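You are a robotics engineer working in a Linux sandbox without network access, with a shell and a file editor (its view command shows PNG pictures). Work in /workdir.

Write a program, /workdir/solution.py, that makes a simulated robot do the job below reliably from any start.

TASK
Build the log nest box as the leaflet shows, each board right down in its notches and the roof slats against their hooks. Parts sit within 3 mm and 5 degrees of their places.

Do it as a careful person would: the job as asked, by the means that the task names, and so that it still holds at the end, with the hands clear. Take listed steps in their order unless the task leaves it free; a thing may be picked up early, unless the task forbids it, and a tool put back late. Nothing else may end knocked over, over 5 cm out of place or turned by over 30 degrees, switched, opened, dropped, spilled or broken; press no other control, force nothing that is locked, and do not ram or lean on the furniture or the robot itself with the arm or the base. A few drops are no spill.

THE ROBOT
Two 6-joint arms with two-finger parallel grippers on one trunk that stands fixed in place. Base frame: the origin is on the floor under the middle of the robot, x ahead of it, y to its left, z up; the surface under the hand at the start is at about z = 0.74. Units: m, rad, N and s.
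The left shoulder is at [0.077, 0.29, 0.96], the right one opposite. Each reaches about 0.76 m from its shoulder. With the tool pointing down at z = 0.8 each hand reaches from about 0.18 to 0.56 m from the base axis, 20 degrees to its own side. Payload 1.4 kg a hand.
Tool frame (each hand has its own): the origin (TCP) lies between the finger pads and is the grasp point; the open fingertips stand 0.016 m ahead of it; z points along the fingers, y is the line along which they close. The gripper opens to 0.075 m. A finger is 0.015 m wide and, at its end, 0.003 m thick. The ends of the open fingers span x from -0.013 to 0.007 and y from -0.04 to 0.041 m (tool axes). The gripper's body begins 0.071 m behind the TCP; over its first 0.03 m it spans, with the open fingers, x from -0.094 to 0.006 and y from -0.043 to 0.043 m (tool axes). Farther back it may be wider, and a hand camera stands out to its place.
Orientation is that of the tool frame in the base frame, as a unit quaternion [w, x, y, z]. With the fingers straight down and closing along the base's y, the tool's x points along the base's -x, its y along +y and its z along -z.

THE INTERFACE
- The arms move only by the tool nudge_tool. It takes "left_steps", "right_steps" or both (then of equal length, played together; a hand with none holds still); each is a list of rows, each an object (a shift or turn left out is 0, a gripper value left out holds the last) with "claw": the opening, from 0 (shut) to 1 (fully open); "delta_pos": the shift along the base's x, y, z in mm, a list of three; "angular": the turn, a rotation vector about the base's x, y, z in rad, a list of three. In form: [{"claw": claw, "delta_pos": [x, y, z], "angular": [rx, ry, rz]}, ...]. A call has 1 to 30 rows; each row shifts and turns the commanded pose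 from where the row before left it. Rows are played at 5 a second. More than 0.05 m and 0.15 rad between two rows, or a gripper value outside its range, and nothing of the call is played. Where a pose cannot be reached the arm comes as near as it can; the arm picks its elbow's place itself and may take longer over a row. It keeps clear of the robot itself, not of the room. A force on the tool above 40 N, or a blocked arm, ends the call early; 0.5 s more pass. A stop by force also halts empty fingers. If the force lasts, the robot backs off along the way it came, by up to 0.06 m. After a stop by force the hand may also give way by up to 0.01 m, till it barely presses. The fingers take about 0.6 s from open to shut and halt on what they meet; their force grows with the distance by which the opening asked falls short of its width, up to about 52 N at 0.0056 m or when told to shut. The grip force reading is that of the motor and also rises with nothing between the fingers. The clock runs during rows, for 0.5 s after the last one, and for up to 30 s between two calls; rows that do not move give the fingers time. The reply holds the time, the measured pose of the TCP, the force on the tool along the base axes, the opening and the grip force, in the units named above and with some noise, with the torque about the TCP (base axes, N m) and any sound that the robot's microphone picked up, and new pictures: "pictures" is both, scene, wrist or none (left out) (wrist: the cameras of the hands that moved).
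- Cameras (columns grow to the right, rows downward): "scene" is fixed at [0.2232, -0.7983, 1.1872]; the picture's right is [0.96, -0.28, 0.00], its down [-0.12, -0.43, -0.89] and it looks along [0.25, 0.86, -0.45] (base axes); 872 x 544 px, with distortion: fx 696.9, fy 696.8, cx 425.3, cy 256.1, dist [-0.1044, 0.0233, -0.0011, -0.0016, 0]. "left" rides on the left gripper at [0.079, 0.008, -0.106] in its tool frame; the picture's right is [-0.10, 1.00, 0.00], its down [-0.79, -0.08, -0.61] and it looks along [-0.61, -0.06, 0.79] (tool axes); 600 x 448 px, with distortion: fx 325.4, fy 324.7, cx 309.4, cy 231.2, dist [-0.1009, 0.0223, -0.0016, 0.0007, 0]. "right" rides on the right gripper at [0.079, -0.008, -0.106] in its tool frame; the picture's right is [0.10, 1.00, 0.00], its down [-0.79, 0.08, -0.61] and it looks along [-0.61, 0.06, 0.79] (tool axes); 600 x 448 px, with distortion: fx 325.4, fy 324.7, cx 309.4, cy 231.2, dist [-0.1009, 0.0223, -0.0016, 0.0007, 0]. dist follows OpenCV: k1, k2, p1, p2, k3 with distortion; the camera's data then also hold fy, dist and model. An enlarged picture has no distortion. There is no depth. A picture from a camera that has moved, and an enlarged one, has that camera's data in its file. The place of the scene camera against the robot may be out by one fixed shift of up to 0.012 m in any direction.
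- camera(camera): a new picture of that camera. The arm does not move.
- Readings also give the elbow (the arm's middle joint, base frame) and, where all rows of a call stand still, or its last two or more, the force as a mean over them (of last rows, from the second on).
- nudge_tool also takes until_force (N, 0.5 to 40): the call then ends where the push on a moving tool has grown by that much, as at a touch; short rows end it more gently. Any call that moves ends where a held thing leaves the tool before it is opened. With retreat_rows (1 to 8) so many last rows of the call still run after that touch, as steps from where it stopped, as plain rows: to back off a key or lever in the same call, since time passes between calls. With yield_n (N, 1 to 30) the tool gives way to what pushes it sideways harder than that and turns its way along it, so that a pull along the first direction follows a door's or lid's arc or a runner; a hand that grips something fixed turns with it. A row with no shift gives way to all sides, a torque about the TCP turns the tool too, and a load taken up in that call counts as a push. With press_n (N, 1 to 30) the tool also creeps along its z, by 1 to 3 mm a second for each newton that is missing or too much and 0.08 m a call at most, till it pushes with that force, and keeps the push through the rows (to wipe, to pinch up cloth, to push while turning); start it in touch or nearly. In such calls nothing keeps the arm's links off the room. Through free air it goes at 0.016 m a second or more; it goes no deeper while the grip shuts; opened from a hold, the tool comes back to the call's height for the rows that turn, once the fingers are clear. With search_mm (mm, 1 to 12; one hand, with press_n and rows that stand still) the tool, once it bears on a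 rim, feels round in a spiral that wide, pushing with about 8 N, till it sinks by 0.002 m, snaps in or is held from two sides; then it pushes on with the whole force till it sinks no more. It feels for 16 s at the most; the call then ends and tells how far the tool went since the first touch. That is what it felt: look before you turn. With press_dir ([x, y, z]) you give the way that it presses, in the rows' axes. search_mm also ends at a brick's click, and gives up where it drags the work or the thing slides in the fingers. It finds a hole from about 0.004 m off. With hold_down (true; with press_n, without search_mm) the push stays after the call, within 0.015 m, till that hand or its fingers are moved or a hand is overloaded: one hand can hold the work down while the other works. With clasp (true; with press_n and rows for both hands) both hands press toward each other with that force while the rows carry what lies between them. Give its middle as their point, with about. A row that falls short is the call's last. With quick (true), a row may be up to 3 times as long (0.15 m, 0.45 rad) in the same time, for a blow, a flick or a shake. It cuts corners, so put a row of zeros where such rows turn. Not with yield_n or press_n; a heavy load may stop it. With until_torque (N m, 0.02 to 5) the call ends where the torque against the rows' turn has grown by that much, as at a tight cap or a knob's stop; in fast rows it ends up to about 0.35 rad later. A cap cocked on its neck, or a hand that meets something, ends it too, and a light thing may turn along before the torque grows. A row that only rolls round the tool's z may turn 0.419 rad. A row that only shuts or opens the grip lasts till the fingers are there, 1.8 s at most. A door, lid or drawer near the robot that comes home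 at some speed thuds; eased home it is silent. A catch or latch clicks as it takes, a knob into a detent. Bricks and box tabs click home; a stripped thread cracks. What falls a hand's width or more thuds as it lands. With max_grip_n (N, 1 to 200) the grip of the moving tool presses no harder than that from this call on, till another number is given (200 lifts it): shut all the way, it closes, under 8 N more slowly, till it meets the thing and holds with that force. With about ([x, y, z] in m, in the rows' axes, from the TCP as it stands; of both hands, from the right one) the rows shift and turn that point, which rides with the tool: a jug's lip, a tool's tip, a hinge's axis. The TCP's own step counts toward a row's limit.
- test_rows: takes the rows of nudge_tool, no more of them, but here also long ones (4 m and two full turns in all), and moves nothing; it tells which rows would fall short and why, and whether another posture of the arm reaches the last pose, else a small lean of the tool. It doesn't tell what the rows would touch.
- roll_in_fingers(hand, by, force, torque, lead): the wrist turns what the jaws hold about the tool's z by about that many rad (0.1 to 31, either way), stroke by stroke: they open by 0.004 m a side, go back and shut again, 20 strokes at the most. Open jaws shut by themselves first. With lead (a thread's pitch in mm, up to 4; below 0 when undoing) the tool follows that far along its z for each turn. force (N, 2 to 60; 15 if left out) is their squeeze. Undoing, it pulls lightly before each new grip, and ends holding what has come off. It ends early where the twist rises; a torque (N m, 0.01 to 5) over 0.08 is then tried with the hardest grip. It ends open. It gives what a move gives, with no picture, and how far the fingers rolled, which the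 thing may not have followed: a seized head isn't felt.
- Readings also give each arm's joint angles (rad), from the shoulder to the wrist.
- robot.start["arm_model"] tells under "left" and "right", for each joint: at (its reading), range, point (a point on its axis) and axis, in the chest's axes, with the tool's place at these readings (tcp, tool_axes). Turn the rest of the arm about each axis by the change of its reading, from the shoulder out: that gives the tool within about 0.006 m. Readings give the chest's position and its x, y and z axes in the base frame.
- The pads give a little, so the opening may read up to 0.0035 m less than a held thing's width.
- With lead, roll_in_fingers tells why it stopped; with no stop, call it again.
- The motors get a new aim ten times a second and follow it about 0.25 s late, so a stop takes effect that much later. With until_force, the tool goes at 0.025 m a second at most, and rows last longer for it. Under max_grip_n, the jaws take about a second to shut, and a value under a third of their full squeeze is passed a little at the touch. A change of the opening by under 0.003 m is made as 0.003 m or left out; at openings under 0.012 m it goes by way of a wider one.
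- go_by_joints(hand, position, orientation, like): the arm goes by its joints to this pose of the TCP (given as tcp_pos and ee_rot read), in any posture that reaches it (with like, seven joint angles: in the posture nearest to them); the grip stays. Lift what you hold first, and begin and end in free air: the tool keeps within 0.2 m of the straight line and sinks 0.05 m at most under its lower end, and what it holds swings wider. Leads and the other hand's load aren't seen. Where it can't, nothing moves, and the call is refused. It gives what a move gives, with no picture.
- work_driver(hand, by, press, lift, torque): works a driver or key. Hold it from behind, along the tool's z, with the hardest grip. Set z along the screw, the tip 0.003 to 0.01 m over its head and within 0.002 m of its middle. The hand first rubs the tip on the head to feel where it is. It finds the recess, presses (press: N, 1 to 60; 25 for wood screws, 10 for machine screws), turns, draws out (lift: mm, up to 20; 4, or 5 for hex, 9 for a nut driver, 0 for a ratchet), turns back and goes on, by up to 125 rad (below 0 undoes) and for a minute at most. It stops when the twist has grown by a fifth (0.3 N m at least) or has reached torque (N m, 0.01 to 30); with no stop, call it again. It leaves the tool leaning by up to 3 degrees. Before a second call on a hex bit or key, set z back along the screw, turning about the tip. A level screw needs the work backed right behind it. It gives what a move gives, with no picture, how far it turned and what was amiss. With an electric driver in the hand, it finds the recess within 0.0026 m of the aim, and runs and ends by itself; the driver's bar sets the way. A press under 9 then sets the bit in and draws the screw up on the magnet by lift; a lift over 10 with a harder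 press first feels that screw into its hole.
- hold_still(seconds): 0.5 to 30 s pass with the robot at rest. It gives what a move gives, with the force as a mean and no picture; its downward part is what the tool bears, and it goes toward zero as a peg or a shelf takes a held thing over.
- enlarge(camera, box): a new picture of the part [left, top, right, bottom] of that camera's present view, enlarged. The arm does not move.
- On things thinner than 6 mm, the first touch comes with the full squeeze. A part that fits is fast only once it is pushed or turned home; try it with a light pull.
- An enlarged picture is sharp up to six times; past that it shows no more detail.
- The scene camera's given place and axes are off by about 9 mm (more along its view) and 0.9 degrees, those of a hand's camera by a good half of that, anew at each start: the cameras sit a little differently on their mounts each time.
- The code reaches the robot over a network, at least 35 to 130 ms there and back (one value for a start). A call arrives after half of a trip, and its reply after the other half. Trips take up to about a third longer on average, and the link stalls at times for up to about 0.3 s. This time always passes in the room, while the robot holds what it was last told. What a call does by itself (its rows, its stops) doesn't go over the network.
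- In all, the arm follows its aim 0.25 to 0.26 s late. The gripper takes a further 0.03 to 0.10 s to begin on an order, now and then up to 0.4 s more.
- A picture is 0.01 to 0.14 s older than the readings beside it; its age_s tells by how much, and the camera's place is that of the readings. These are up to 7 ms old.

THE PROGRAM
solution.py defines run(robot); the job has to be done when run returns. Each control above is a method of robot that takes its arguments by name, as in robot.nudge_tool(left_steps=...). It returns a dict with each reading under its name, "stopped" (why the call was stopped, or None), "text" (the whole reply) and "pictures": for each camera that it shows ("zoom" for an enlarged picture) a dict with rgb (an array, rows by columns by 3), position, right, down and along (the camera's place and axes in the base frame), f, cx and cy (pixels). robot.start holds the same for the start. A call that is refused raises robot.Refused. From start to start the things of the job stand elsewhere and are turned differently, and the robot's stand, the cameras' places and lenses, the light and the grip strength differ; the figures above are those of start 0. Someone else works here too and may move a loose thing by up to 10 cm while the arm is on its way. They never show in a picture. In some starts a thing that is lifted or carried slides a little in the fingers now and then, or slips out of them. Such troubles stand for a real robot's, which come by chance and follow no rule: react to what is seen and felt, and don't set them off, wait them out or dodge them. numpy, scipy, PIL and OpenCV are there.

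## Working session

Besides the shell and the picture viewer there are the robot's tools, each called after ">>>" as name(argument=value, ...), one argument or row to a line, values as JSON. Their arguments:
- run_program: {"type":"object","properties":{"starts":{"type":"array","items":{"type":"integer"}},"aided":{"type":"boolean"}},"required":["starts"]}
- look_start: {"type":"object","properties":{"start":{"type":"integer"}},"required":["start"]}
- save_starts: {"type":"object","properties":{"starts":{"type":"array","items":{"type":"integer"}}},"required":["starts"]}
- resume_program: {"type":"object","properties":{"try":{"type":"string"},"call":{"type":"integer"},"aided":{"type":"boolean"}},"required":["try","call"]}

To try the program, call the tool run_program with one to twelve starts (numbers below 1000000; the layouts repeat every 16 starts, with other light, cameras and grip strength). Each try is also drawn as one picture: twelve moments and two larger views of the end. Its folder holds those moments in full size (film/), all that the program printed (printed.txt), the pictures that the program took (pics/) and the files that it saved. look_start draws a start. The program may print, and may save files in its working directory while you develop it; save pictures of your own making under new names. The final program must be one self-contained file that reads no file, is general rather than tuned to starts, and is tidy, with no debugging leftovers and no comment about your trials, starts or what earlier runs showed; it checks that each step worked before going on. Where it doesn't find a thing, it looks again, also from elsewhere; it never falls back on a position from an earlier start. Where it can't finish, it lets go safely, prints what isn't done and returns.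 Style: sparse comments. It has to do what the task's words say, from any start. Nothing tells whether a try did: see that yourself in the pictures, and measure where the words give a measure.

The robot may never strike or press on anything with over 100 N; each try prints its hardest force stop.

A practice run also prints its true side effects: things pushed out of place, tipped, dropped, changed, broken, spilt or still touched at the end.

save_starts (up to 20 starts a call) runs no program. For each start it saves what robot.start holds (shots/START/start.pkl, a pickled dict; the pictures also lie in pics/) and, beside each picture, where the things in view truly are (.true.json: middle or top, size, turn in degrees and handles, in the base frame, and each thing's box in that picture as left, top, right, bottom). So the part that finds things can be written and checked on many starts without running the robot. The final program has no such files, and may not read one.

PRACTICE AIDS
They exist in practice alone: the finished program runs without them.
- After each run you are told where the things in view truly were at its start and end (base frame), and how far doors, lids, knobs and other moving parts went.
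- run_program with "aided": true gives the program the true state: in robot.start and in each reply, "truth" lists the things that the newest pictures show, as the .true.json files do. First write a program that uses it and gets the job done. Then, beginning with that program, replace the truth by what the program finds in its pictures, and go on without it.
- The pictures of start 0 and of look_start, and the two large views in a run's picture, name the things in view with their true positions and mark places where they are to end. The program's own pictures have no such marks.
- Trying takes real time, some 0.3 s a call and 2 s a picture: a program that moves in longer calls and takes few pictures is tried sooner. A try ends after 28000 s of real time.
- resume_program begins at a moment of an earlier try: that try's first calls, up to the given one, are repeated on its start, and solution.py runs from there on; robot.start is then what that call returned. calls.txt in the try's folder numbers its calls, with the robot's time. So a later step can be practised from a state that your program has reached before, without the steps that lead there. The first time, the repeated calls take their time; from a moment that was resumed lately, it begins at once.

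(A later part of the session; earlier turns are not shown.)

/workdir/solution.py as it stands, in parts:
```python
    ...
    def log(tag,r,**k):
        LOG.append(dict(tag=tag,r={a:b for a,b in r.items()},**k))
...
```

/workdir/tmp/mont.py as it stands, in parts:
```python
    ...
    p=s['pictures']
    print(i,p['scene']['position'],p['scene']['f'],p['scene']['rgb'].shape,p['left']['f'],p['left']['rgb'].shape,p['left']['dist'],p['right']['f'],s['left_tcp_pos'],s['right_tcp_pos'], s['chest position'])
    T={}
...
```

View /workdir/tmp/a.png

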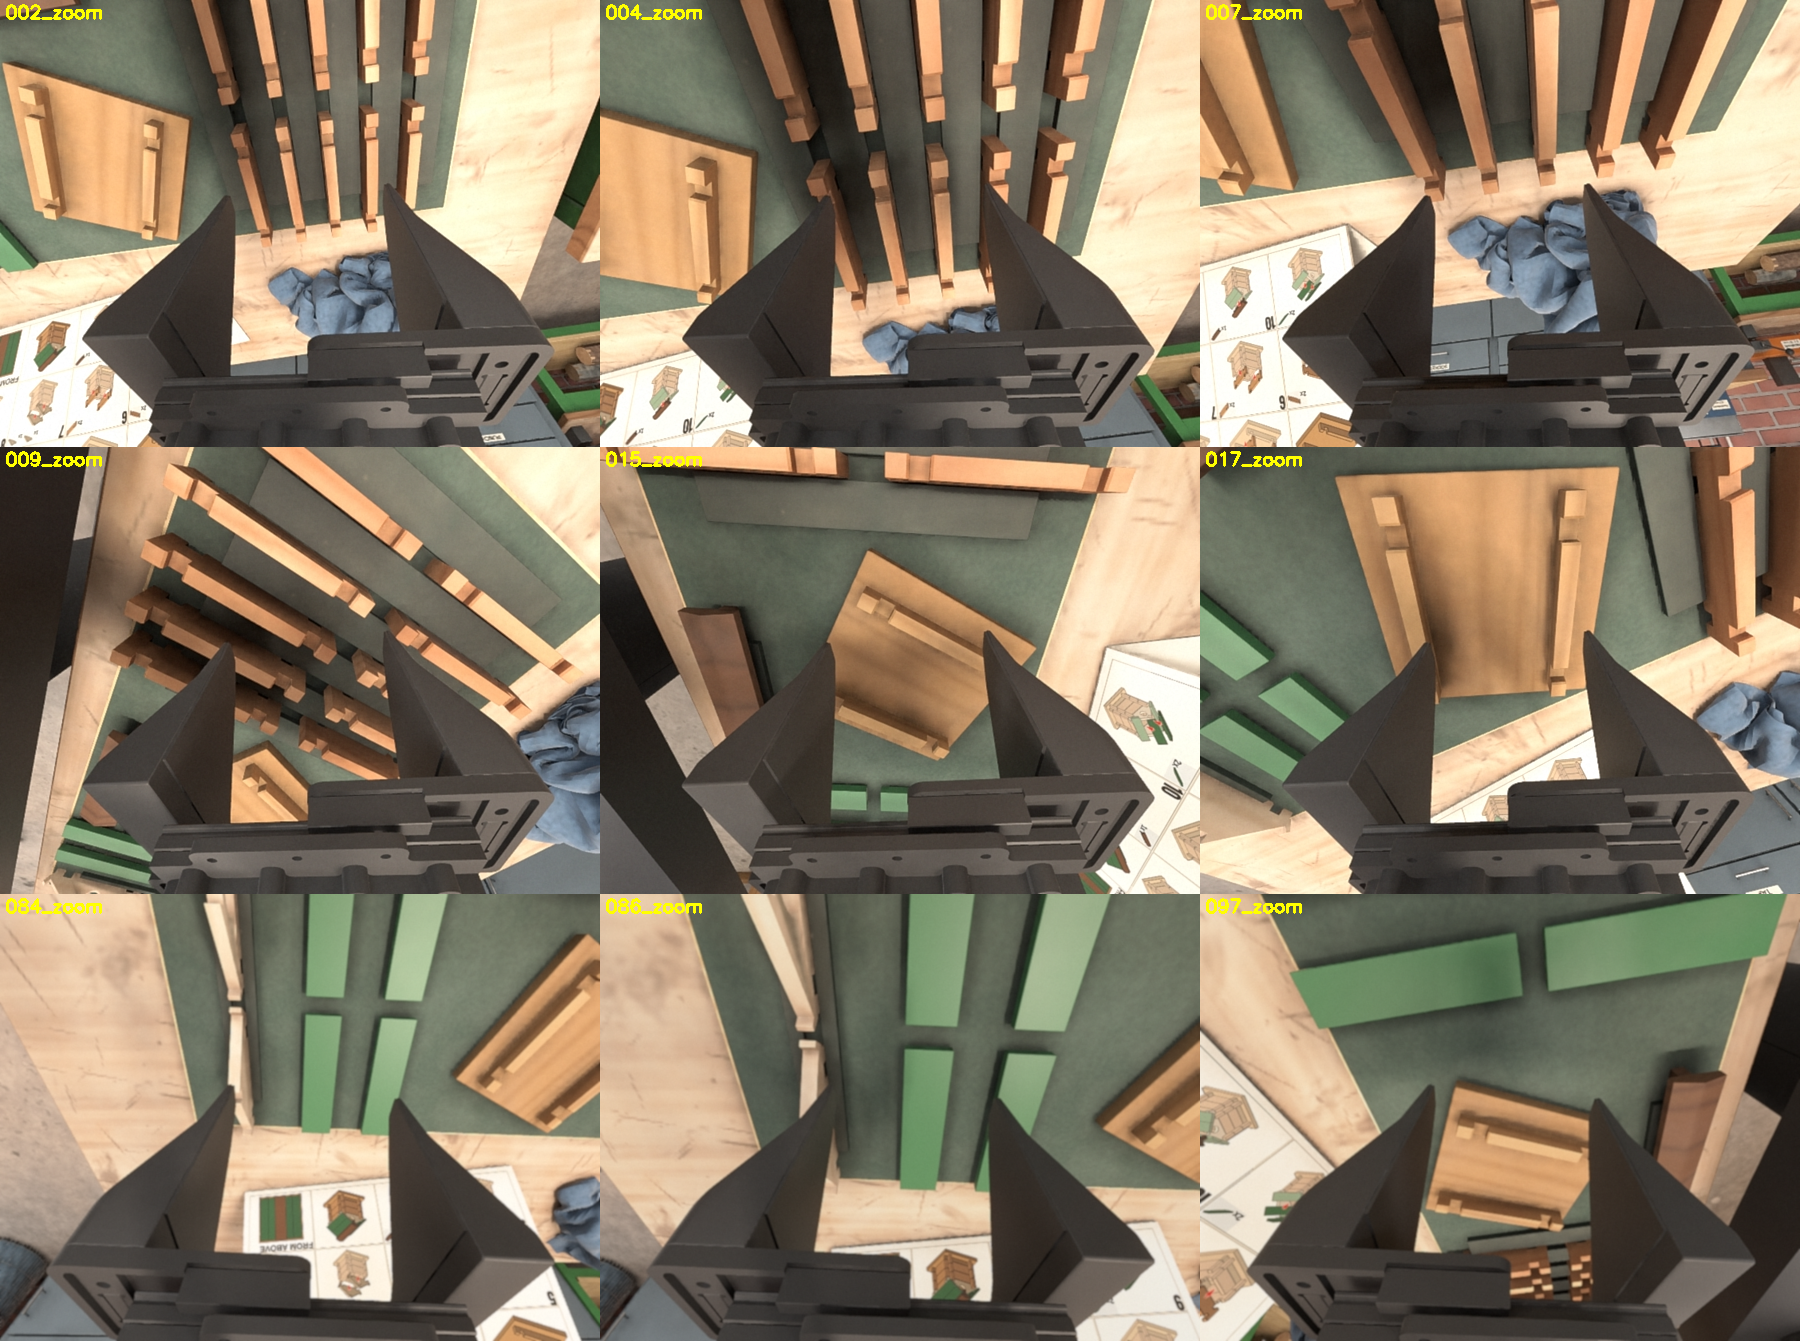

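```bash
cd /workdir; cat > tmp/rect.py <<'E'
import json,cv2,numpy as np
from scipy.optimize import least_squares
from scipy.spatial.transform import Rotation as Rot
D='runs/003_start0/pics/'
J={i:json.load(open(D+'%03d_zoom.json'%i)) for i in range(7,13)}
I={i:cv2.imread(D+'%03d_zoom.png'%i) for i in J}
def proj(i,X,q):
    j=J[i];R=Rot.from_rotvec(q[:3]).as_matrix()@np.array([j['right'],j['down'],j['along']]).T
    c=(X-(np.array(j['position'])+q[3:6]))@R
    return c[...,:2]/c[...,2:]*j['f']+[j['cx'],j['cy']]
pts=[(11,103,353,.198,.185,.79),(11,123,513,.198,.185,.75),(11,697,293,.342,.185,.79),(12,185,356,.37,.184,.79),(12,772,297,.514,.184,.79),(12,772,453,.514,.184,.75),(9,91,452,.2,-.335,.75),(10,746,304,.512,-.336,.75),(9,38,152,.195,-.258,.764),(9,721,25,.347,-.258,.764),(11,84,108,.198,.365,.79),(12,589,72,.514,.364,.79)]
f=lambda q:np.concatenate([proj(p[0],np.array(p[3:]),q)-p[1:3] for p in pts])
s=least_squares(f,np.zeros(6));q=s.x;print(q,s.fun.round(1))
def rect(i,o,u,v,ur,vr,sc=10):
    U,V=np.meshgrid(np.arange(ur[0],ur[1],1/sc),np.arange(vr[1],vr[0],-1/sc))
    X=np.array(o)+U[...,None]*np.array(u)/1000+V[...,None]*np.array(v)/1000
    p=proj(i,X,q).astype(np.float32)
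    im=cv2.remap(I[i],p[...,0],p[...,1],cv2.INTER_CUBIC)
    for a in range(ur[0],ur[1],1):
        x=(a-ur[0])*sc
        if a%10==0: cv2.line(im,(x,0),(x,im.shape[0]),(255,255,0),1);cv2.putText(im,str(a),(x+2,12),0,.45,(0,255,255),1)
    for a in range(vr[0],vr[1]):
        y=(vr[1]-a)*sc
        if a%10==0: cv2.line(im,(0,y),(im.shape[1],y),(255,255,0),1);cv2.putText(im,str(a),(2,y-2),0,.45,(0,255,255),1)
    return im
c,s_=np.cos(np.radians(-26)),np.sin(np.radians(-26))
a=rect(10,[.44,-.336,.75],[1,0,0],[0,0,1],(-90,90),(-3,68))
b=rect(12,[.442,.184,.75],[1,0,0],[0,0,1],(-90,90),(-3,45))
d=rect(9,[.272,-.335,.75],[1,0,0],[0,0,1],(-90,90),(15,68))
cv2.imwrite('tmp/a.png',np.vstack([a,b,d]))
e=rect(7,[.393,.032,.785],[c,s_,0],[-s_,c,0],(-90,90),(-75,75),6)
cv2.imwrite('tmp/b.png',e)
E
python3 tmp/rect.py
```

```text
[-0.01501894 -0.000872   -0.01651583  0.00065471  0.00835276  0.00567148] [-2.5  4.5 -0.3 -5.9 -0.4  0.4  4.   5.6  0.8  1.7  0.5 -4.3  0.1 -0.1
 -1.4  2.2 -0.5 -2.   1.5 -1.5 -2.3  1.8  0.2 -2.6]
```

View /workdir/tmp/a.png

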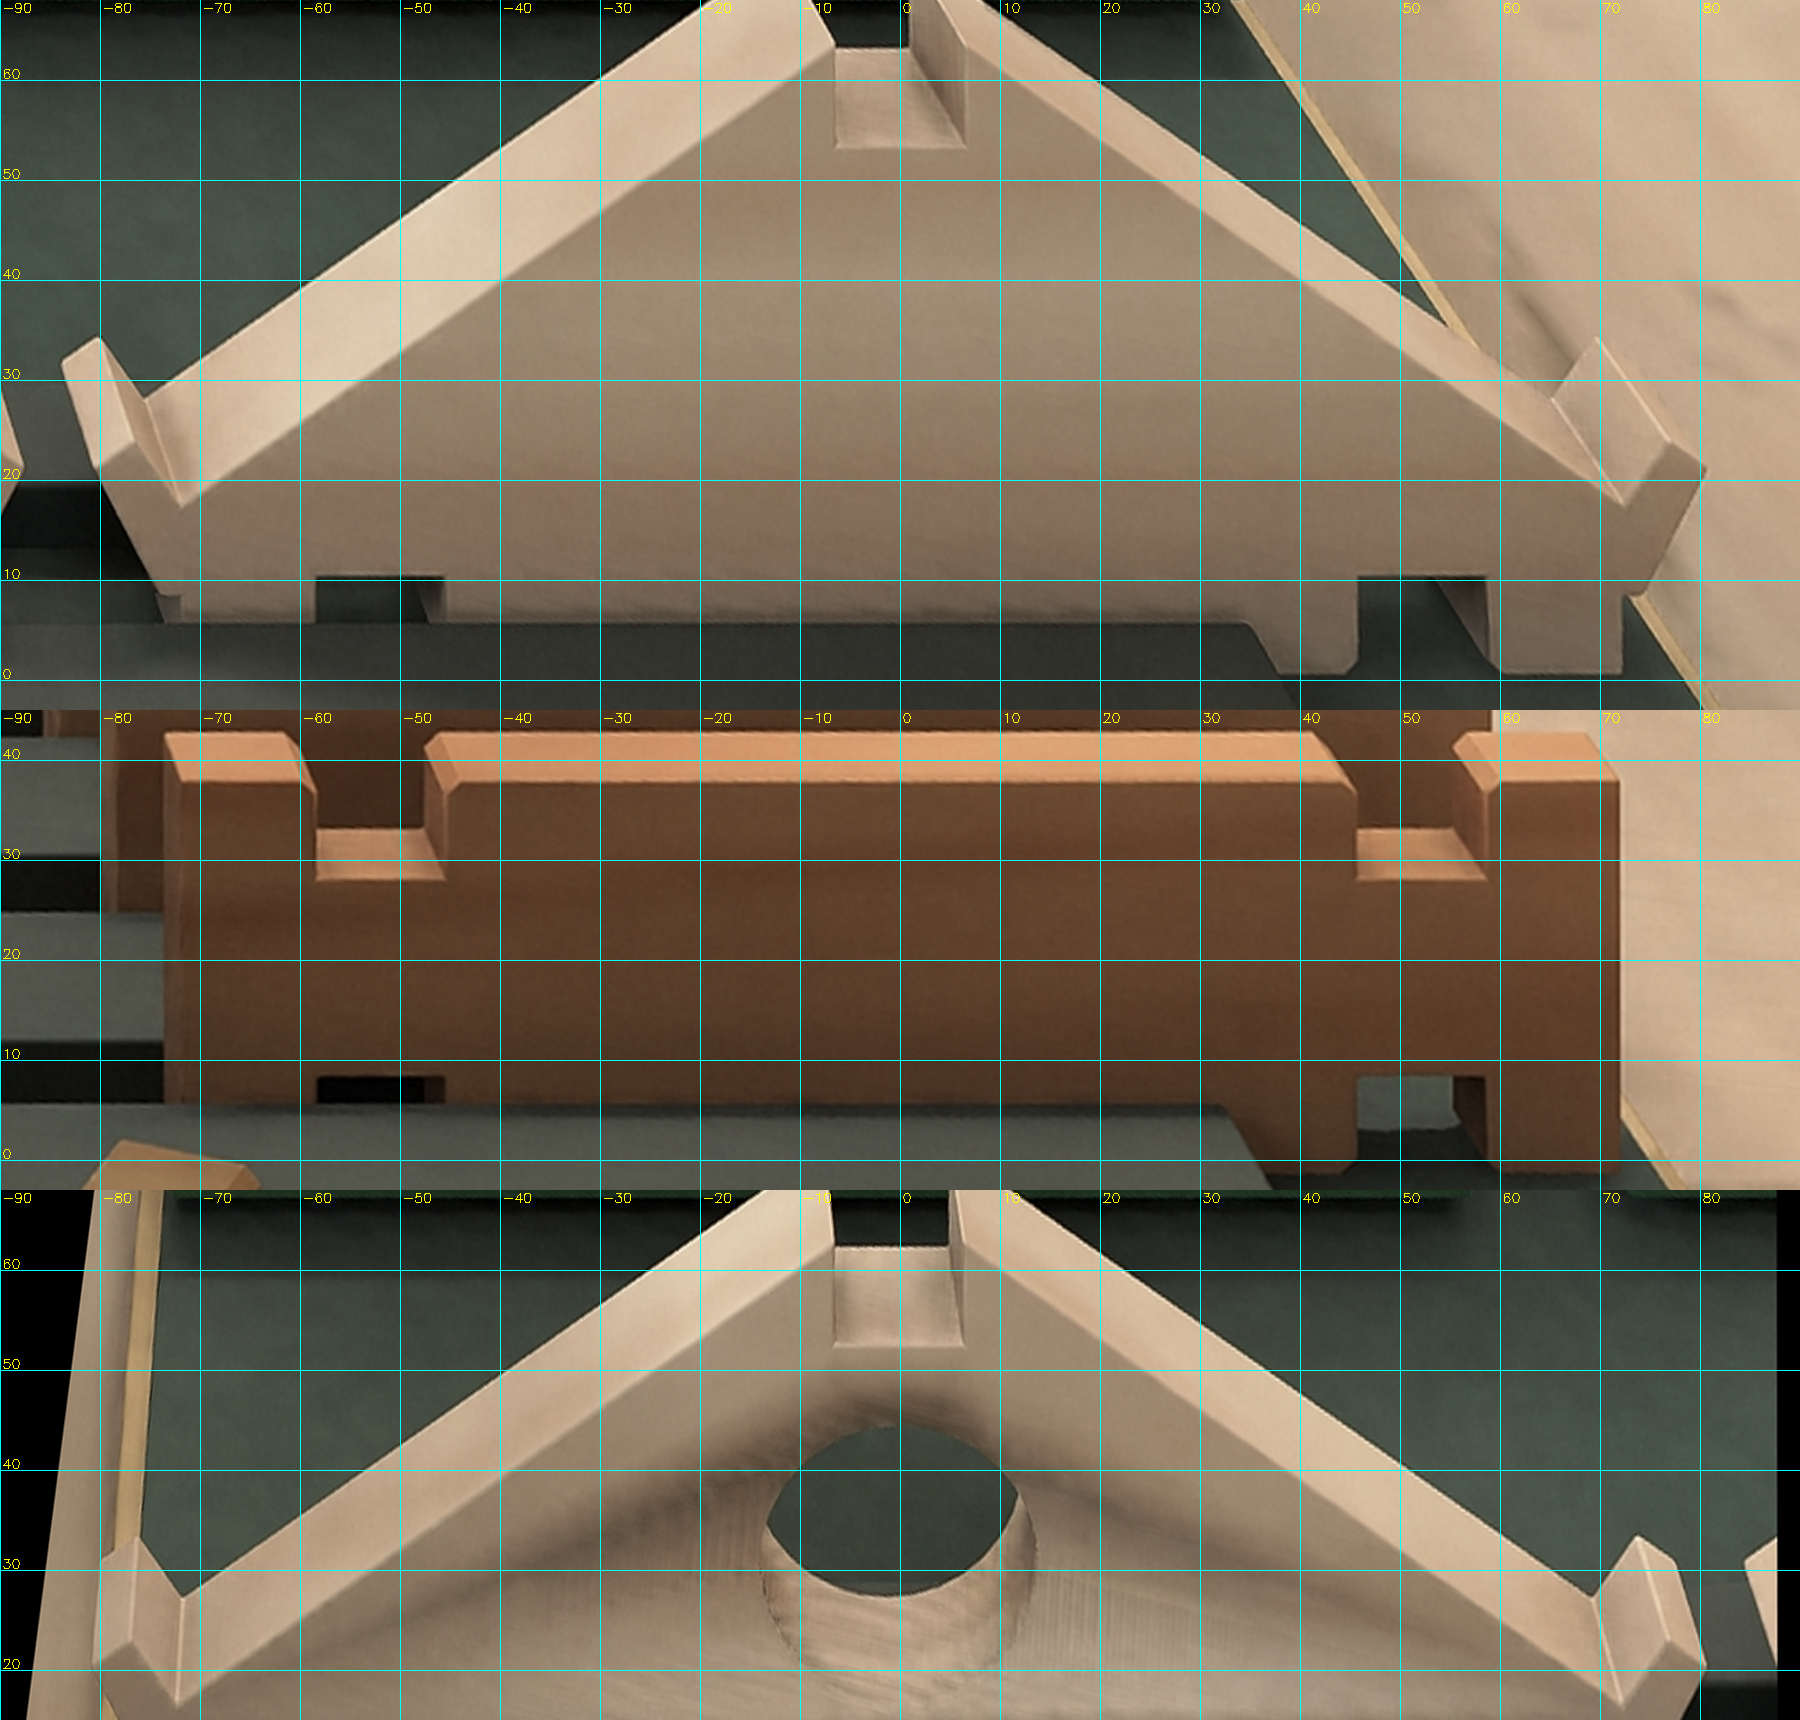

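View /workdir/tmp/b.png

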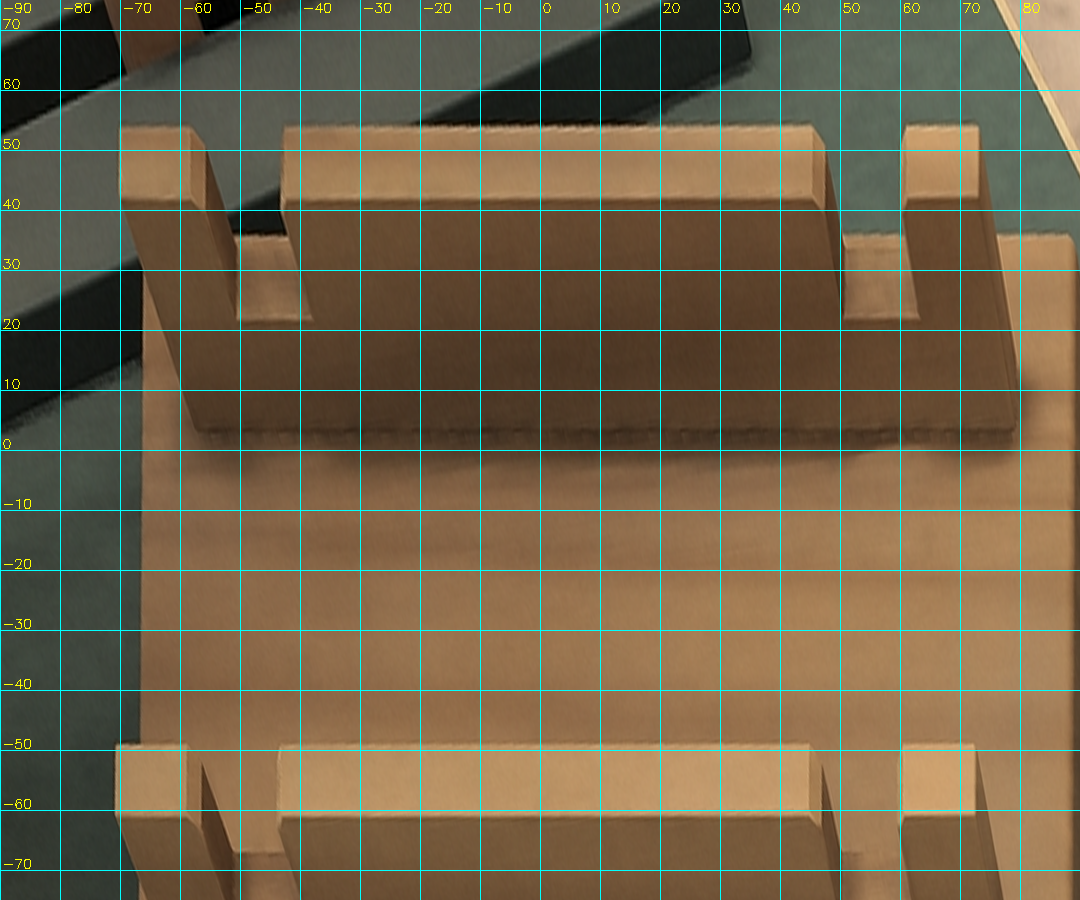

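```bash
cd /workdir
mkdir -p src; cat > src/a_kin.py <<'E'
import itertools
import math

import cv2
import numpy as np
from scipy.spatial.transform import Rotation

MM = 1e-3
DEG = math.pi / 180
X, Y, Z = np.eye(3)


# ---------------------------------------------------------------- rigid motions

def pose(p=(0, 0, 0), R=None):
    T = np.eye(4)
    T[:3, 3] = p
    if R is not None:
        T[:3, :3] = R
    return T


def shift(x=0.0, y=0.0, z=0.0):
    return pose((x, y, z))


def turn(vector):
    return pose(R=cv2.Rodrigues(np.asarray(vector, float))[0])


def inv(T):
    return pose(-T[:3, :3].T @ T[:3, 3], T[:3, :3].T)


def apply(T, points):
    return np.asarray(points) @ T[:3, :3].T + T[:3, 3]


def rotvec(R):
    return Rotation.from_matrix(R[:3, :3]).as_rotvec()


def nudged(T, d):
    """T shifted by d[:3] and turned about its own origin by d[3:], both in base axes."""
    return pose(T[:3, 3] + d[:3], turn(d[3:])[:3, :3] @ T[:3, :3])


def difference(A, B):
    """The d for which nudged(B, d) is A."""
    return np.r_[A[:3, 3] - B[:3, 3], rotvec(A[:3, :3] @ B[:3, :3].T)]


def norm(v):
    return float(np.linalg.norm(v))


def wrap(angle):
    return (angle + math.pi) % (2 * math.pi) - math.pi


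def heading(T):
    return math.atan2(T[1, 0], T[0, 0])


def level(x, y, z, yaw):
    return shift(x, y, z) @ turn(Z * yaw)


DOWN = pose(R=np.diag([-1.0, 1.0, -1.0]))


# ---------------------------------------------------------------- arm kinematics

class Chain:
    """Forward and inverse kinematics of one arm, from the model that the robot reports."""
    JOINTS = [0, 1, 3, 4, 5, 6]

    def __init__(self, model, chest):
        at, point, axis, limits = (np.array(model[k], float)[self.JOINTS] for k in ("at", "point", "axis", "range"))
        axis /= np.linalg.norm(axis, axis=1, keepdims=True)
        self.low, self.high = limits.T
        self.point, self.axis = np.zeros((6, 3)), np.zeros((6, 3))
        T = pose(chest)
        for j in range(6):
            self.point[j], self.axis[j] = apply(T, point[j]), np.round(T[:3, :3] @ axis[j])
            T = T @ pose(point[j]) @ turn(-at[j] * axis[j]) @ pose(-point[j])
        self.tool = T @ pose(model["tcp"], np.array(model["tool_axes"]).T)
        self.tool[:3, :3] = np.round(self.tool[:3, :3])
        self.wrist = np.array([self.point[5, 0], *self.point[4, 1:]])
        self.wrist_in_tool = apply(inv(self.tool), self.wrist)
        self.links = [(b - a)[[0, 2]] for a, b in zip(self.point[1:4], [*self.point[2:4], self.wrist])]

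    def frames(self, q):
        """The tool's pose, and a point and the axis of every joint."""
        T, points, axes = np.eye(4), [], []
        for angle, point, axis in zip(q, self.point, self.axis):
            points.append(apply(T, point))
            axes.append(T[:3, :3] @ axis)
            step = turn(angle * axis)
            step[:3, 3] = point - step[:3, :3] @ point
            T = T @ step
        return T @ self.tool, np.array(points), np.array(axes)

    def forward(self, q):
        return self.frames(q)[0]

    def inverse(self, T):
        """Elbow-up joint angles for a tool pose, or None."""
        w = apply(T, self.wrist_in_tool) - self.point[0]
        swing = math.atan2(w[1], w[0])
        R = turn(-Z * swing)[:3, :3] @ T[:3, :3]
        side = self.axis[5, 1] * self.tool[1, 2]
        q5 = math.acos(np.clip(R[1, 2] * self.tool[1, 2], -1, 1))
        pitch = math.atan2(-R[0, 2], -R[2, 2]) % (2 * math.pi) - math.pi
        pitch = wrap(pitch) % (2 * math.pi)
        rest = (turn(Y * pitch) @ turn(self.axis[4] * q5) @ self.tool)[:3, :3].T @ R
        q6 = side * math.atan2(rest[1, 0], rest[0, 0])
        (a, b, c), tilt = [norm(v) for v in self.links], [math.atan2(*v) for v in self.links]
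        r = math.hypot(w[0], w[1]) - (self.point[1, 0] - self.point[0, 0]) - c * math.sin(pitch + tilt[2])
        h = w[2] - (self.point[1, 2] - self.point[0, 2]) - c * math.cos(pitch + tilt[2])
        cosine = (r * r + h * h - a * a - b * b) / (2 * a * b)
        if abs(cosine) > 1:
            return None
        bend = math.acos(cosine)
        q2 = math.atan2(r, h) - math.atan2(b * math.sin(bend), a + b * cosine) - tilt[0]
        q3 = bend + tilt[0] - tilt[1]
        return np.array([swing * self.axis[0, 2], q2, q3, pitch - q2 - q3, q5, q6])
E
cat > tmp/t1.py <<'E'
exec(open('src/a_kin.py').read())
import pickle
np.set_printoptions(precision=4,suppress=True,linewidth=160)
s=pickle.load(open('shots/0/start.pkl','rb'))
L=pickle.load(open('runs/004_start0/log.pkl','rb'))
for h in ('left','right'):
    c=Chain(s['arm_model'][h],[0,0,.96])
    for l in L:
        if l['tag']=='pic' and l['h']==h:
            r=l['r'];q=np.array(r[h+'_joint angles'])[c.JOINTS];e=r[h+'_ee_rot']
            T=pose(r[h+'_tcp_pos'],Rotation.from_quat([*e[1:],e[0]]).as_matrix())
            print(difference(c.forward(q),T)*1000,(c.inverse(c.forward(q))-q)*1000)
E
python3 tmp/t1.py | awk 'NR%3==0'
```

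```text
[ 0.2512  0.0497  0.3939  0.8775 -0.6953  1.094 ] [-0.0489 -0.0229  0.0441 -0.0233 -0.0167 -0.0461]
[-0.3777 -0.1788  0.3842 -0.187  -0.5981  0.0125] [-0.0066  0.1591 -0.2523  0.0932 -0.     -0.0066]
[-0.2265  0.1467  0.1799 -0.1355  0.1702 -2.0154] [-0.0349 -0.113   0.1986 -0.0857 -0.0001 -0.0349]
[-0.2524  0.3037  0.2199  1.3571 -0.0232 -0.003 ] [ 0.0379  0.0244 -0.0318  0.0075  0.0001  0.0379]
[ 0.0617 -0.0708  0.0173 -0.028   0.1641  1.6666] [ 0.0086 -0.1036  0.117  -0.0134 -0.      0.0086]
[-0.2475 -0.4758 -0.1749 -1.089  -0.1081  0.9856] [ 0.0253  0.0601 -0.1062  0.0461  0.0002  0.0253]
[-0.5679  0.0606  0.3093 -0.0095  1.3885 -0.0616] [ 0.0281 -0.0419  0.0692 -0.0307 -0.0072  0.0274]
```

```bash
cd /workdir; cat > src/b_shapes.py <<'E'


# ---------------------------------------------------------------- shapes of the parts

class Shape:
    """A union of convex pieces, with the edges that a camera can be expected to show."""

    def __init__(self, name, colour, pieces, edges):
        self.name, self.tone = name, np.log(np.array(colour, float))
        self.edges = np.array(edges, float).reshape(-1, 2, 3) * MM
        hulls = [np.unique(np.round(ConvexHull(np.array(p, float) * MM).equations, 7), axis=0) for p in pieces]
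        most = max(len(h) for h in hulls)
        self.planes = np.array([np.vstack([h] + [h[:1]] * (most - len(h))) for h in hulls])
        self.corners = np.unique(np.vstack(pieces), axis=0) * MM
        self.low, self.high = self.corners.min(0), self.corners.max(0)


def extrude(profile, axis, a, b):
    return [np.insert(np.array(p, float), axis, w) for w in (a, b) for p in profile]


def outline(profile, axis, a, b, ribs=True):
    v, n = extrude(profile, axis, a, b), len(profile)
    loops = [(v[k + i], v[k + (i + 1) % n]) for k in (0, n) for i in range(n)]
    return loops + [(v[i], v[n + i]) for i in range(n) if ribs]


def rect(u0, u1, v0, v1):
    return [(u0, v0), (u1, v0), (u1, v1), (u0, v1)]


def mirrored(half):
    return half + [(-u, v) for u, v in reversed(half)]


def notch(z, inward):
    """The profile of one notch in an edge at height z, from the middle of the board outward."""
    return [(44, z), (45.5, z + 1.5 * inward), (45.5, z + 10 * inward),
            (58.5, z + 10 * inward), (58.5, z + 1.5 * inward), (60, z)]


def log_pieces(z0, z1, web0, web1, y):
    spans = [(-45.5, 45.5, z0, z1), (58.5, 72, z0, z1), (-72, -58.5, z0, z1), (-72, 72, web0, web1)]
    return [extrude(rect(*s), 1, y - 6, y + 6) for s in spans]


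def make_board():
    h = 19.8
    profile = mirrored(notch(-h, 1) + [(72, -h), (72, h)] + notch(h, -1)[::-1])
    return Shape("wall board", (235, 160, 108), log_pieces(-h, h, 10 - h, h - 10, 0), outline(profile, 1, -6, 6))


def make_floor():
    plate, sill = rect(-82, 82, -82, 82), mirrored([(72, 15), (72, 35)] + notch(35, -1)[::-1])
    pieces, edges = [extrude(plate, 2, 0, 15)], outline(plate, 2, 0, 15)
    for y in (-52, 52):
        pieces += log_pieces(15, 35, 15, 25, y)
        edges += outline(sill, 1, y - 6, y + 6)
    return Shape("floor", (210, 160, 102), pieces, edges)


def make_gable():
    hook = [(72, 8), (74.2, 8), (80.5, 20.5), (76.6, 23.4), (72, 17)]
    profile = mirrored(notch(0, 1) + [(72, 0)] + hook + [(6.5, 62.8), (6.5, 52.8)])
    halves = [[(6.5, 10), (72, 10), (72, 17), (6.5, 62.8)], hook, rect(58.5, 72, 0, 10)]
    flats = halves + [[(-u, v) for u, v in p] for p in halves] + [rect(-45.5, 45.5, 0, 10), rect(-6.5, 6.5, 10, 52.8)]
    return Shape("gable", (232, 205, 175), [extrude(p, 1, -6, 6) for p in flats], outline(profile, 1, -6, 6))


def make_slat():
    top = rect(-76, 76, -19, 19)
    return Shape("roof slat", (88, 145, 88), [extrude(top, 2, 0, 10)], outline(top, 2, 0, 10))


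BOARD, FLOOR, GABLE, SLAT = make_board(), make_floor(), make_gable(), make_slat()


class Body:
    def __init__(self, shape, T):
        self.shape, self.T = shape, T
E
cat > src/c_vision.py <<'E'


# ---------------------------------------------------------------- pictures and edge fitting

def camera_pose(picture):
    u, _, v = np.linalg.svd(np.array([picture["right"], picture["down"], picture["along"]]).T)
    return pose(picture["position"], u @ v)


class View:
    """An undistorted picture, its camera's pose, and whatever rides with that camera."""

    def __init__(self, picture):
        self.rgb = picture["rgb"]
        self.f, self.centre = picture["f"], np.array([picture["cx"], picture["cy"]])
        self.size = np.array(self.rgb.shape[1::-1])
        self.read = self.T = camera_pose(picture)
        self.tone = np.log(cv2.GaussianBlur(self.rgb.astype(np.float32), (0, 0), 0.8) + 20)
        self.riders = []

    def project(self, points):
        c = (points - self.T[:3, 3]) @ self.T[:3, :3]
        return c[..., :2] / np.maximum(c[..., 2:], 1e-3) * self.f + self.centre, c[..., 2]

    def rays(self, pixels):
        c = np.concatenate([(pixels - self.centre) / self.f, np.ones(pixels.shape[:-1] + (1,))], -1)
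        return c @ self.T[:3, :3].T

    def inside(self, pixels, margin=2):
        return np.all((pixels >= margin) & (pixels <= self.size - 1 - margin), -1)

    def lookup(self, pixels):
        p = pixels.astype(np.float32)
        return cv2.remap(self.tone, p[..., 0], p[..., 1], cv2.INTER_LINEAR, borderMode=cv2.BORDER_REPLICATE)


def cast(origin, rays, bodies):
    """For each ray: the depth of the first hit, the body's index (or -1) and the face's normal."""
    depth, index, normal = np.full(len(rays), np.inf), np.full(len(rays), -1), np.tile(Z, (len(rays), 1))
    for k, body in enumerate(bodies):
        shape, R = body.shape, body.T[:3, :3]
        o, d = (origin - body.T[:3, 3]) @ R, rays @ R + 1e-12
        a, b = (shape.low - o) / d, (shape.high - o) / d
        near, far = np.minimum(a, b).max(1), np.maximum(a, b).min(1)
        some = np.flatnonzero((near < far) & (far > 0) & (near < depth))
        if not len(some):
            continue
        slope = np.einsum("pkj,nj->npk", shape.planes[..., :3], d[some]) + 1e-15
        t = -(shape.planes[..., :3] @ o + shape.planes[..., 3]) / slope
        entry = np.where(slope < 0, t, -np.inf)
        first = entry.max(2)
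        first[(first > np.where(slope > 0, t, np.inf).min(2)) | (first < 0)] = np.inf
        piece, rows = first.argmin(1), np.arange(len(some))
        hit = first[rows, piece] < depth[some]
        face = entry[rows, piece].argmax(1)
        depth[some[hit]], index[some[hit]] = first[rows, piece][hit], k
        normal[some[hit]] = shape.planes[piece[hit], face[hit], :3] @ R.T
    return depth, index, normal


MAT_TONE = np.log([85.0, 100.0, 85.0])


def expected_tone(index, normal, bodies):
    tones = np.array([b.shape.tone for b in bodies] + [MAT_TONE])[index]
    return np.log(np.exp(tones) * (0.6 + 0.4 * np.clip(normal[:, 2:], -0.5, 1)) + 20)


class Edges:
    """Points on the edges of some bodies that one view should show, each with the contrast to expect."""

    def __init__(self, view, targets, others, spacing=6.0):
        bodies = targets + [b for b in others if b not in targets] + view.riders
        self.view, self.targets = view, targets
        owner, local, tangent = [], [], []
        for k, body in enumerate(targets):
            ends = body.shape.edges
            px, depth = view.project(apply(body.T, ends))
            counts = np.minimum(np.linalg.norm(px[:, 1] - px[:, 0], axis=1) / spacing + 0.4, 70).astype(int)
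            counts[depth.min(1) < 0.01] = 0
            which = np.repeat(np.arange(len(ends)), counts)
            along = (np.arange(len(which)) - np.repeat(np.cumsum(counts) - counts, counts) + 0.5) / counts[which]
            step = ends[which, 1] - ends[which, 0]
            owner.append(np.full(len(which), k))
            local.append(ends[which, 0] + along[:, None] * step)
            tangent.append(step / np.linalg.norm(step, axis=1, keepdims=True) @ body.T[:3, :3].T)
        self.owner, self.local, tangent = np.concatenate(owner), np.vstack(local), np.vstack(tangent)
        points = self.points()
        px, depth = view.project(points)
        along = view.project(points + tangent * 1e-4)[0] - px
        along /= np.linalg.norm(along, axis=1, keepdims=True) + 1e-12
        self.normal = along[:, ::-1] * [1, -1]
        keep = view.inside(px, 4)
        eye = view.T[:3, 3]
        keep[keep] = cast(eye, view.rays(px[keep]), bodies)[0] > depth[keep] - 0.6 * MM
        self.keep(keep)
        px, n = px[keep], keep.sum()
        offsets = np.array([-3.0, -0.6, 0.6, 3.0])[:, None, None]
        _, index, facing = cast(eye, view.rays(px + offsets * self.normal).reshape(-1, 3), bodies)
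        tone = expected_tone(index, facing, bodies).reshape(4, n, 3)
        index = index.reshape(4, n)
        self.contrast = tone[2] - tone[1]
        self.open = (index[1] < 0).astype(int) - (index[2] < 0)
        clutter = np.maximum(np.linalg.norm(tone[0] - tone[1], axis=1), np.linalg.norm(tone[3] - tone[2], axis=1))
        size = np.linalg.norm(self.contrast, axis=1)
        self.weight = np.clip(size / 0.5, 0, 1) * np.where(clutter > 0.15, 0.4, 1.0)
        hidden = np.any(index >= len(bodies) - len(view.riders), 0) & (self.owner >= 0)
        self.keep((size > 0.1) & ~hidden)

    def keep(self, mask):
        for name in ("owner", "local", "normal", "contrast", "open", "weight"):
            if hasattr(self, name):
                setattr(self, name, getattr(self, name)[mask])

    def points(self):
        T = np.array([b.T for b in self.targets])[self.owner]
        return np.einsum("nij,nj->ni", T[:, :3, :3], self.local) + T[:, :3, 3]

    def profile(self, reach):
        """How well each offset along the normal looks like this edge."""
        px = self.view.project(self.points())[0]
        offsets = np.arange(-reach - 1, reach + 1.01, 0.5)
        line = px[:, None] + offsets[None, :, None] * self.normal[:, None]
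        side = 1.5 * (self.normal[:, ::-1] * [1, -1])[:, None]
        tone = sum(self.view.lookup(line + k * side) for k in (-1, 0, 1)) / 3
        colour = np.exp(tone)
        slope = (colour[:, 4:] - colour[:, :-4]) / colour.mean(1, keepdims=True) ** 0.5 / colour[:, 2:-2].mean(1, keepdims=True) ** 0.5
        unit = self.contrast / np.linalg.norm(self.contrast, axis=1, keepdims=True)
        signed = np.einsum("nkc,nc->nk", slope, unit)
        strength = np.maximum(signed, np.where(self.open != 0, 0.6, 0.15)[:, None] * np.linalg.norm(slope, axis=2))
        return px, offsets[2:-2], strength

    def match(self, reach):
        """Up to three candidate places for each point, as offsets along its normal, with their strengths."""
        px, offsets, s = self.profile(reach)
        peak = np.where((s[:, 1:-1] > s[:, :-2]) & (s[:, 1:-1] >= s[:, 2:]), s[:, 1:-1], 0)
        best = np.argsort(-peak, axis=1)[:, :3]
        a, b, c = (np.take_along_axis(s, best + k, 1) for k in range(3))
        fine = np.clip(0.5 * (a - c) / np.minimum(a - 2 * b + c, -1e-9), -0.5, 0.5)
        self.found = np.sum(px * self.normal, 1)[:, None] + offsets[best + 1] + 0.5 * fine
        strength = np.take_along_axis(peak, best, 1)
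        self.strength = np.clip((strength - 0.03) / 0.12, 0, 1) * np.sqrt(strength / (strength.max(1, keepdims=True) + 1e-9))

    def residuals(self, scale):
        """The miss in pixels of the likeliest candidate of each point, and how much to believe it."""
        miss = self.found - np.sum(self.view.project(self.points())[0] * self.normal, 1)[:, None]
        belief = self.strength / (1 + (miss / scale) ** 2) ** 2
        pick = belief.argmax(1)[:, None]
        return np.take_along_axis(miss, pick, 1)[:, 0], np.take_along_axis(belief, pick, 1)[:, 0]

    def gradients(self):
        """The points, and how each one's pixel moves along its normal as it moves in the room."""
        points, view = self.points(), self.view
        c = (points - view.T[:3, 3]) @ view.T[:3, :3]
        g = np.c_[self.normal, -np.sum(self.normal * c[:, :2], 1) / c[:, 2]] * view.f / c[:, 2:]
        return points, g @ view.T[:3, :3].T
E
sed -i 's/^from scipy.spatial.transform import Rotation/from scipy.spatial import ConvexHull\nfrom scipy.spatial.transform import Rotation/' src/a_kin.py
cat > tmp/dev.py <<'E'
import glob,pickle,json,time,sys
for f in sorted(glob.glob('/workdir/src/[a-y]_*.py')): exec(compile(open(f).read(),f,'exec'))
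np.set_printoptions(precision=2,suppress=True,linewidth=170)
def draw(view,E=None,sc=2,bodies=None):
    im=cv2.resize(view.rgb[...,::-1],None,fx=sc,fy=sc,interpolation=cv2.INTER_CUBIC)
    for e in ([] if E is None else E if isinstance(E,list) else [E]):
        if not len(e.owner): continue
        px=view.project(e.points())[0]
        e.match(3); m,b=e.residuals(1.0)
        for p,bb in zip(px,b):
            cv2.circle(im,tuple(np.round(((p+.5)*sc-.5)*16).astype(int)),int(1.1*16),(0,255,0) if bb>.3 else (255,0,255),-1,cv2.LINE_AA,4)
    for b in bodies or []:
        px,d=view.project(apply(b.T,b.shape.edges))
        for (a,c),dd in zip(px,d):
            if dd.min()>.01: cv2.line(im,tuple(np.round(((a+.5)*sc-.5)*16).astype(int)),tuple(np.round(((c+.5)*sc-.5)*16).astype(int)),(255,255,0),1,cv2.LINE_AA,4)
    return im
def mont(ims,nc,out='/workdir/tmp/a.png',maxw=1800):
    h=max(i.shape[0] for i in ims); w=max(i.shape[1] for i in ims); nr=(len(ims)+nc-1)//nc
    M=np.zeros((nr*h,nc*w,3),np.uint8)
    for k,i in enumerate(ims): M[k//nc*h:k//nc*h+i.shape[0],k%nc*w:k%nc*w+i.shape[1]]=i
    if M.shape[1]>maxw: M=cv2.resize(M,None,fx=maxw/M.shape[1],fy=maxw/M.shape[1],interpolation=cv2.INTER_AREA)
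    cv2.imwrite(out,M)
def tcp(r,h):
    e=r[h+'_ee_rot']; return pose(r[h+'_tcp_pos'],Rotation.from_quat([*e[1:],e[0]]).as_matrix())
E
cat > tmp/t2.py <<'E'
exec(open('/workdir/tmp/dev.py').read())
L=[l for l in pickle.load(open('runs/004_start0/log.pkl','rb')) if l['tag']=='pic']
B=[Body(FLOOR,level(.393,.032,.75,-26*DEG))]+[Body(BOARD,level(x,y+.045*k,.7698,0)) for x,y in((.27,.191),(.442,.19)) for k in range(5)]+[Body(GABLE,level(.272,-.329,.75,0)),Body(GABLE,level(.44,-.33,.75,0))]+[Body(SLAT,level(x,y,.754,0)) for x,y in((.271,-.159),(.441,-.16),(.271,-.239),(.441,-.24))]
ims=[]
for i in (0,1,5,6,11,16):
    v=View(L[i]['pic']); ims.append(draw(v,bodies=B,sc=1))
    print(np.round((inv(tcp(L[i]['r'],L[i]['h']))@v.T)[:3].ravel()*1000,1),v.f,v.centre)
mont(ims,3)
E
python3 tmp/t2.py
```

```text
[ -98.8 -785.9 -610.5   80.2  995.1  -77.   -61.8    8.5    1.6 -613.6  789.6 -104. ] 288.4 [309.2 229.1]
[ -98.6 -786.8 -609.3   80.2  995.1  -77.   -61.6    8.7    1.6 -612.4  790.6 -104. ] 288.4 [309.2 229.1]
[ -97.7 -785.5 -611.1   80.3  995.2  -78.   -58.7    8.5   -1.5 -613.9  789.4 -104.2] 288.4 [309.2 229.1]
[ -99.3 -784.9 -611.6   80.1  995.1  -77.4  -62.3    8.7    1.6 -614.7  788.7 -104. ] 288.4 [309.2 229.1]
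[  97.  -786.3 -610.1   80.3  995.3   77.3   58.7   -7.9    1.  -613.   790.1 -105.7] 288.4 [309.2 229.1]
[  96.8 -787.8 -608.3   80.3  995.3   78.4   56.8   -7.9    3.  -611.   791.7 -105.5] 288.4 [309.2 229.1]
```

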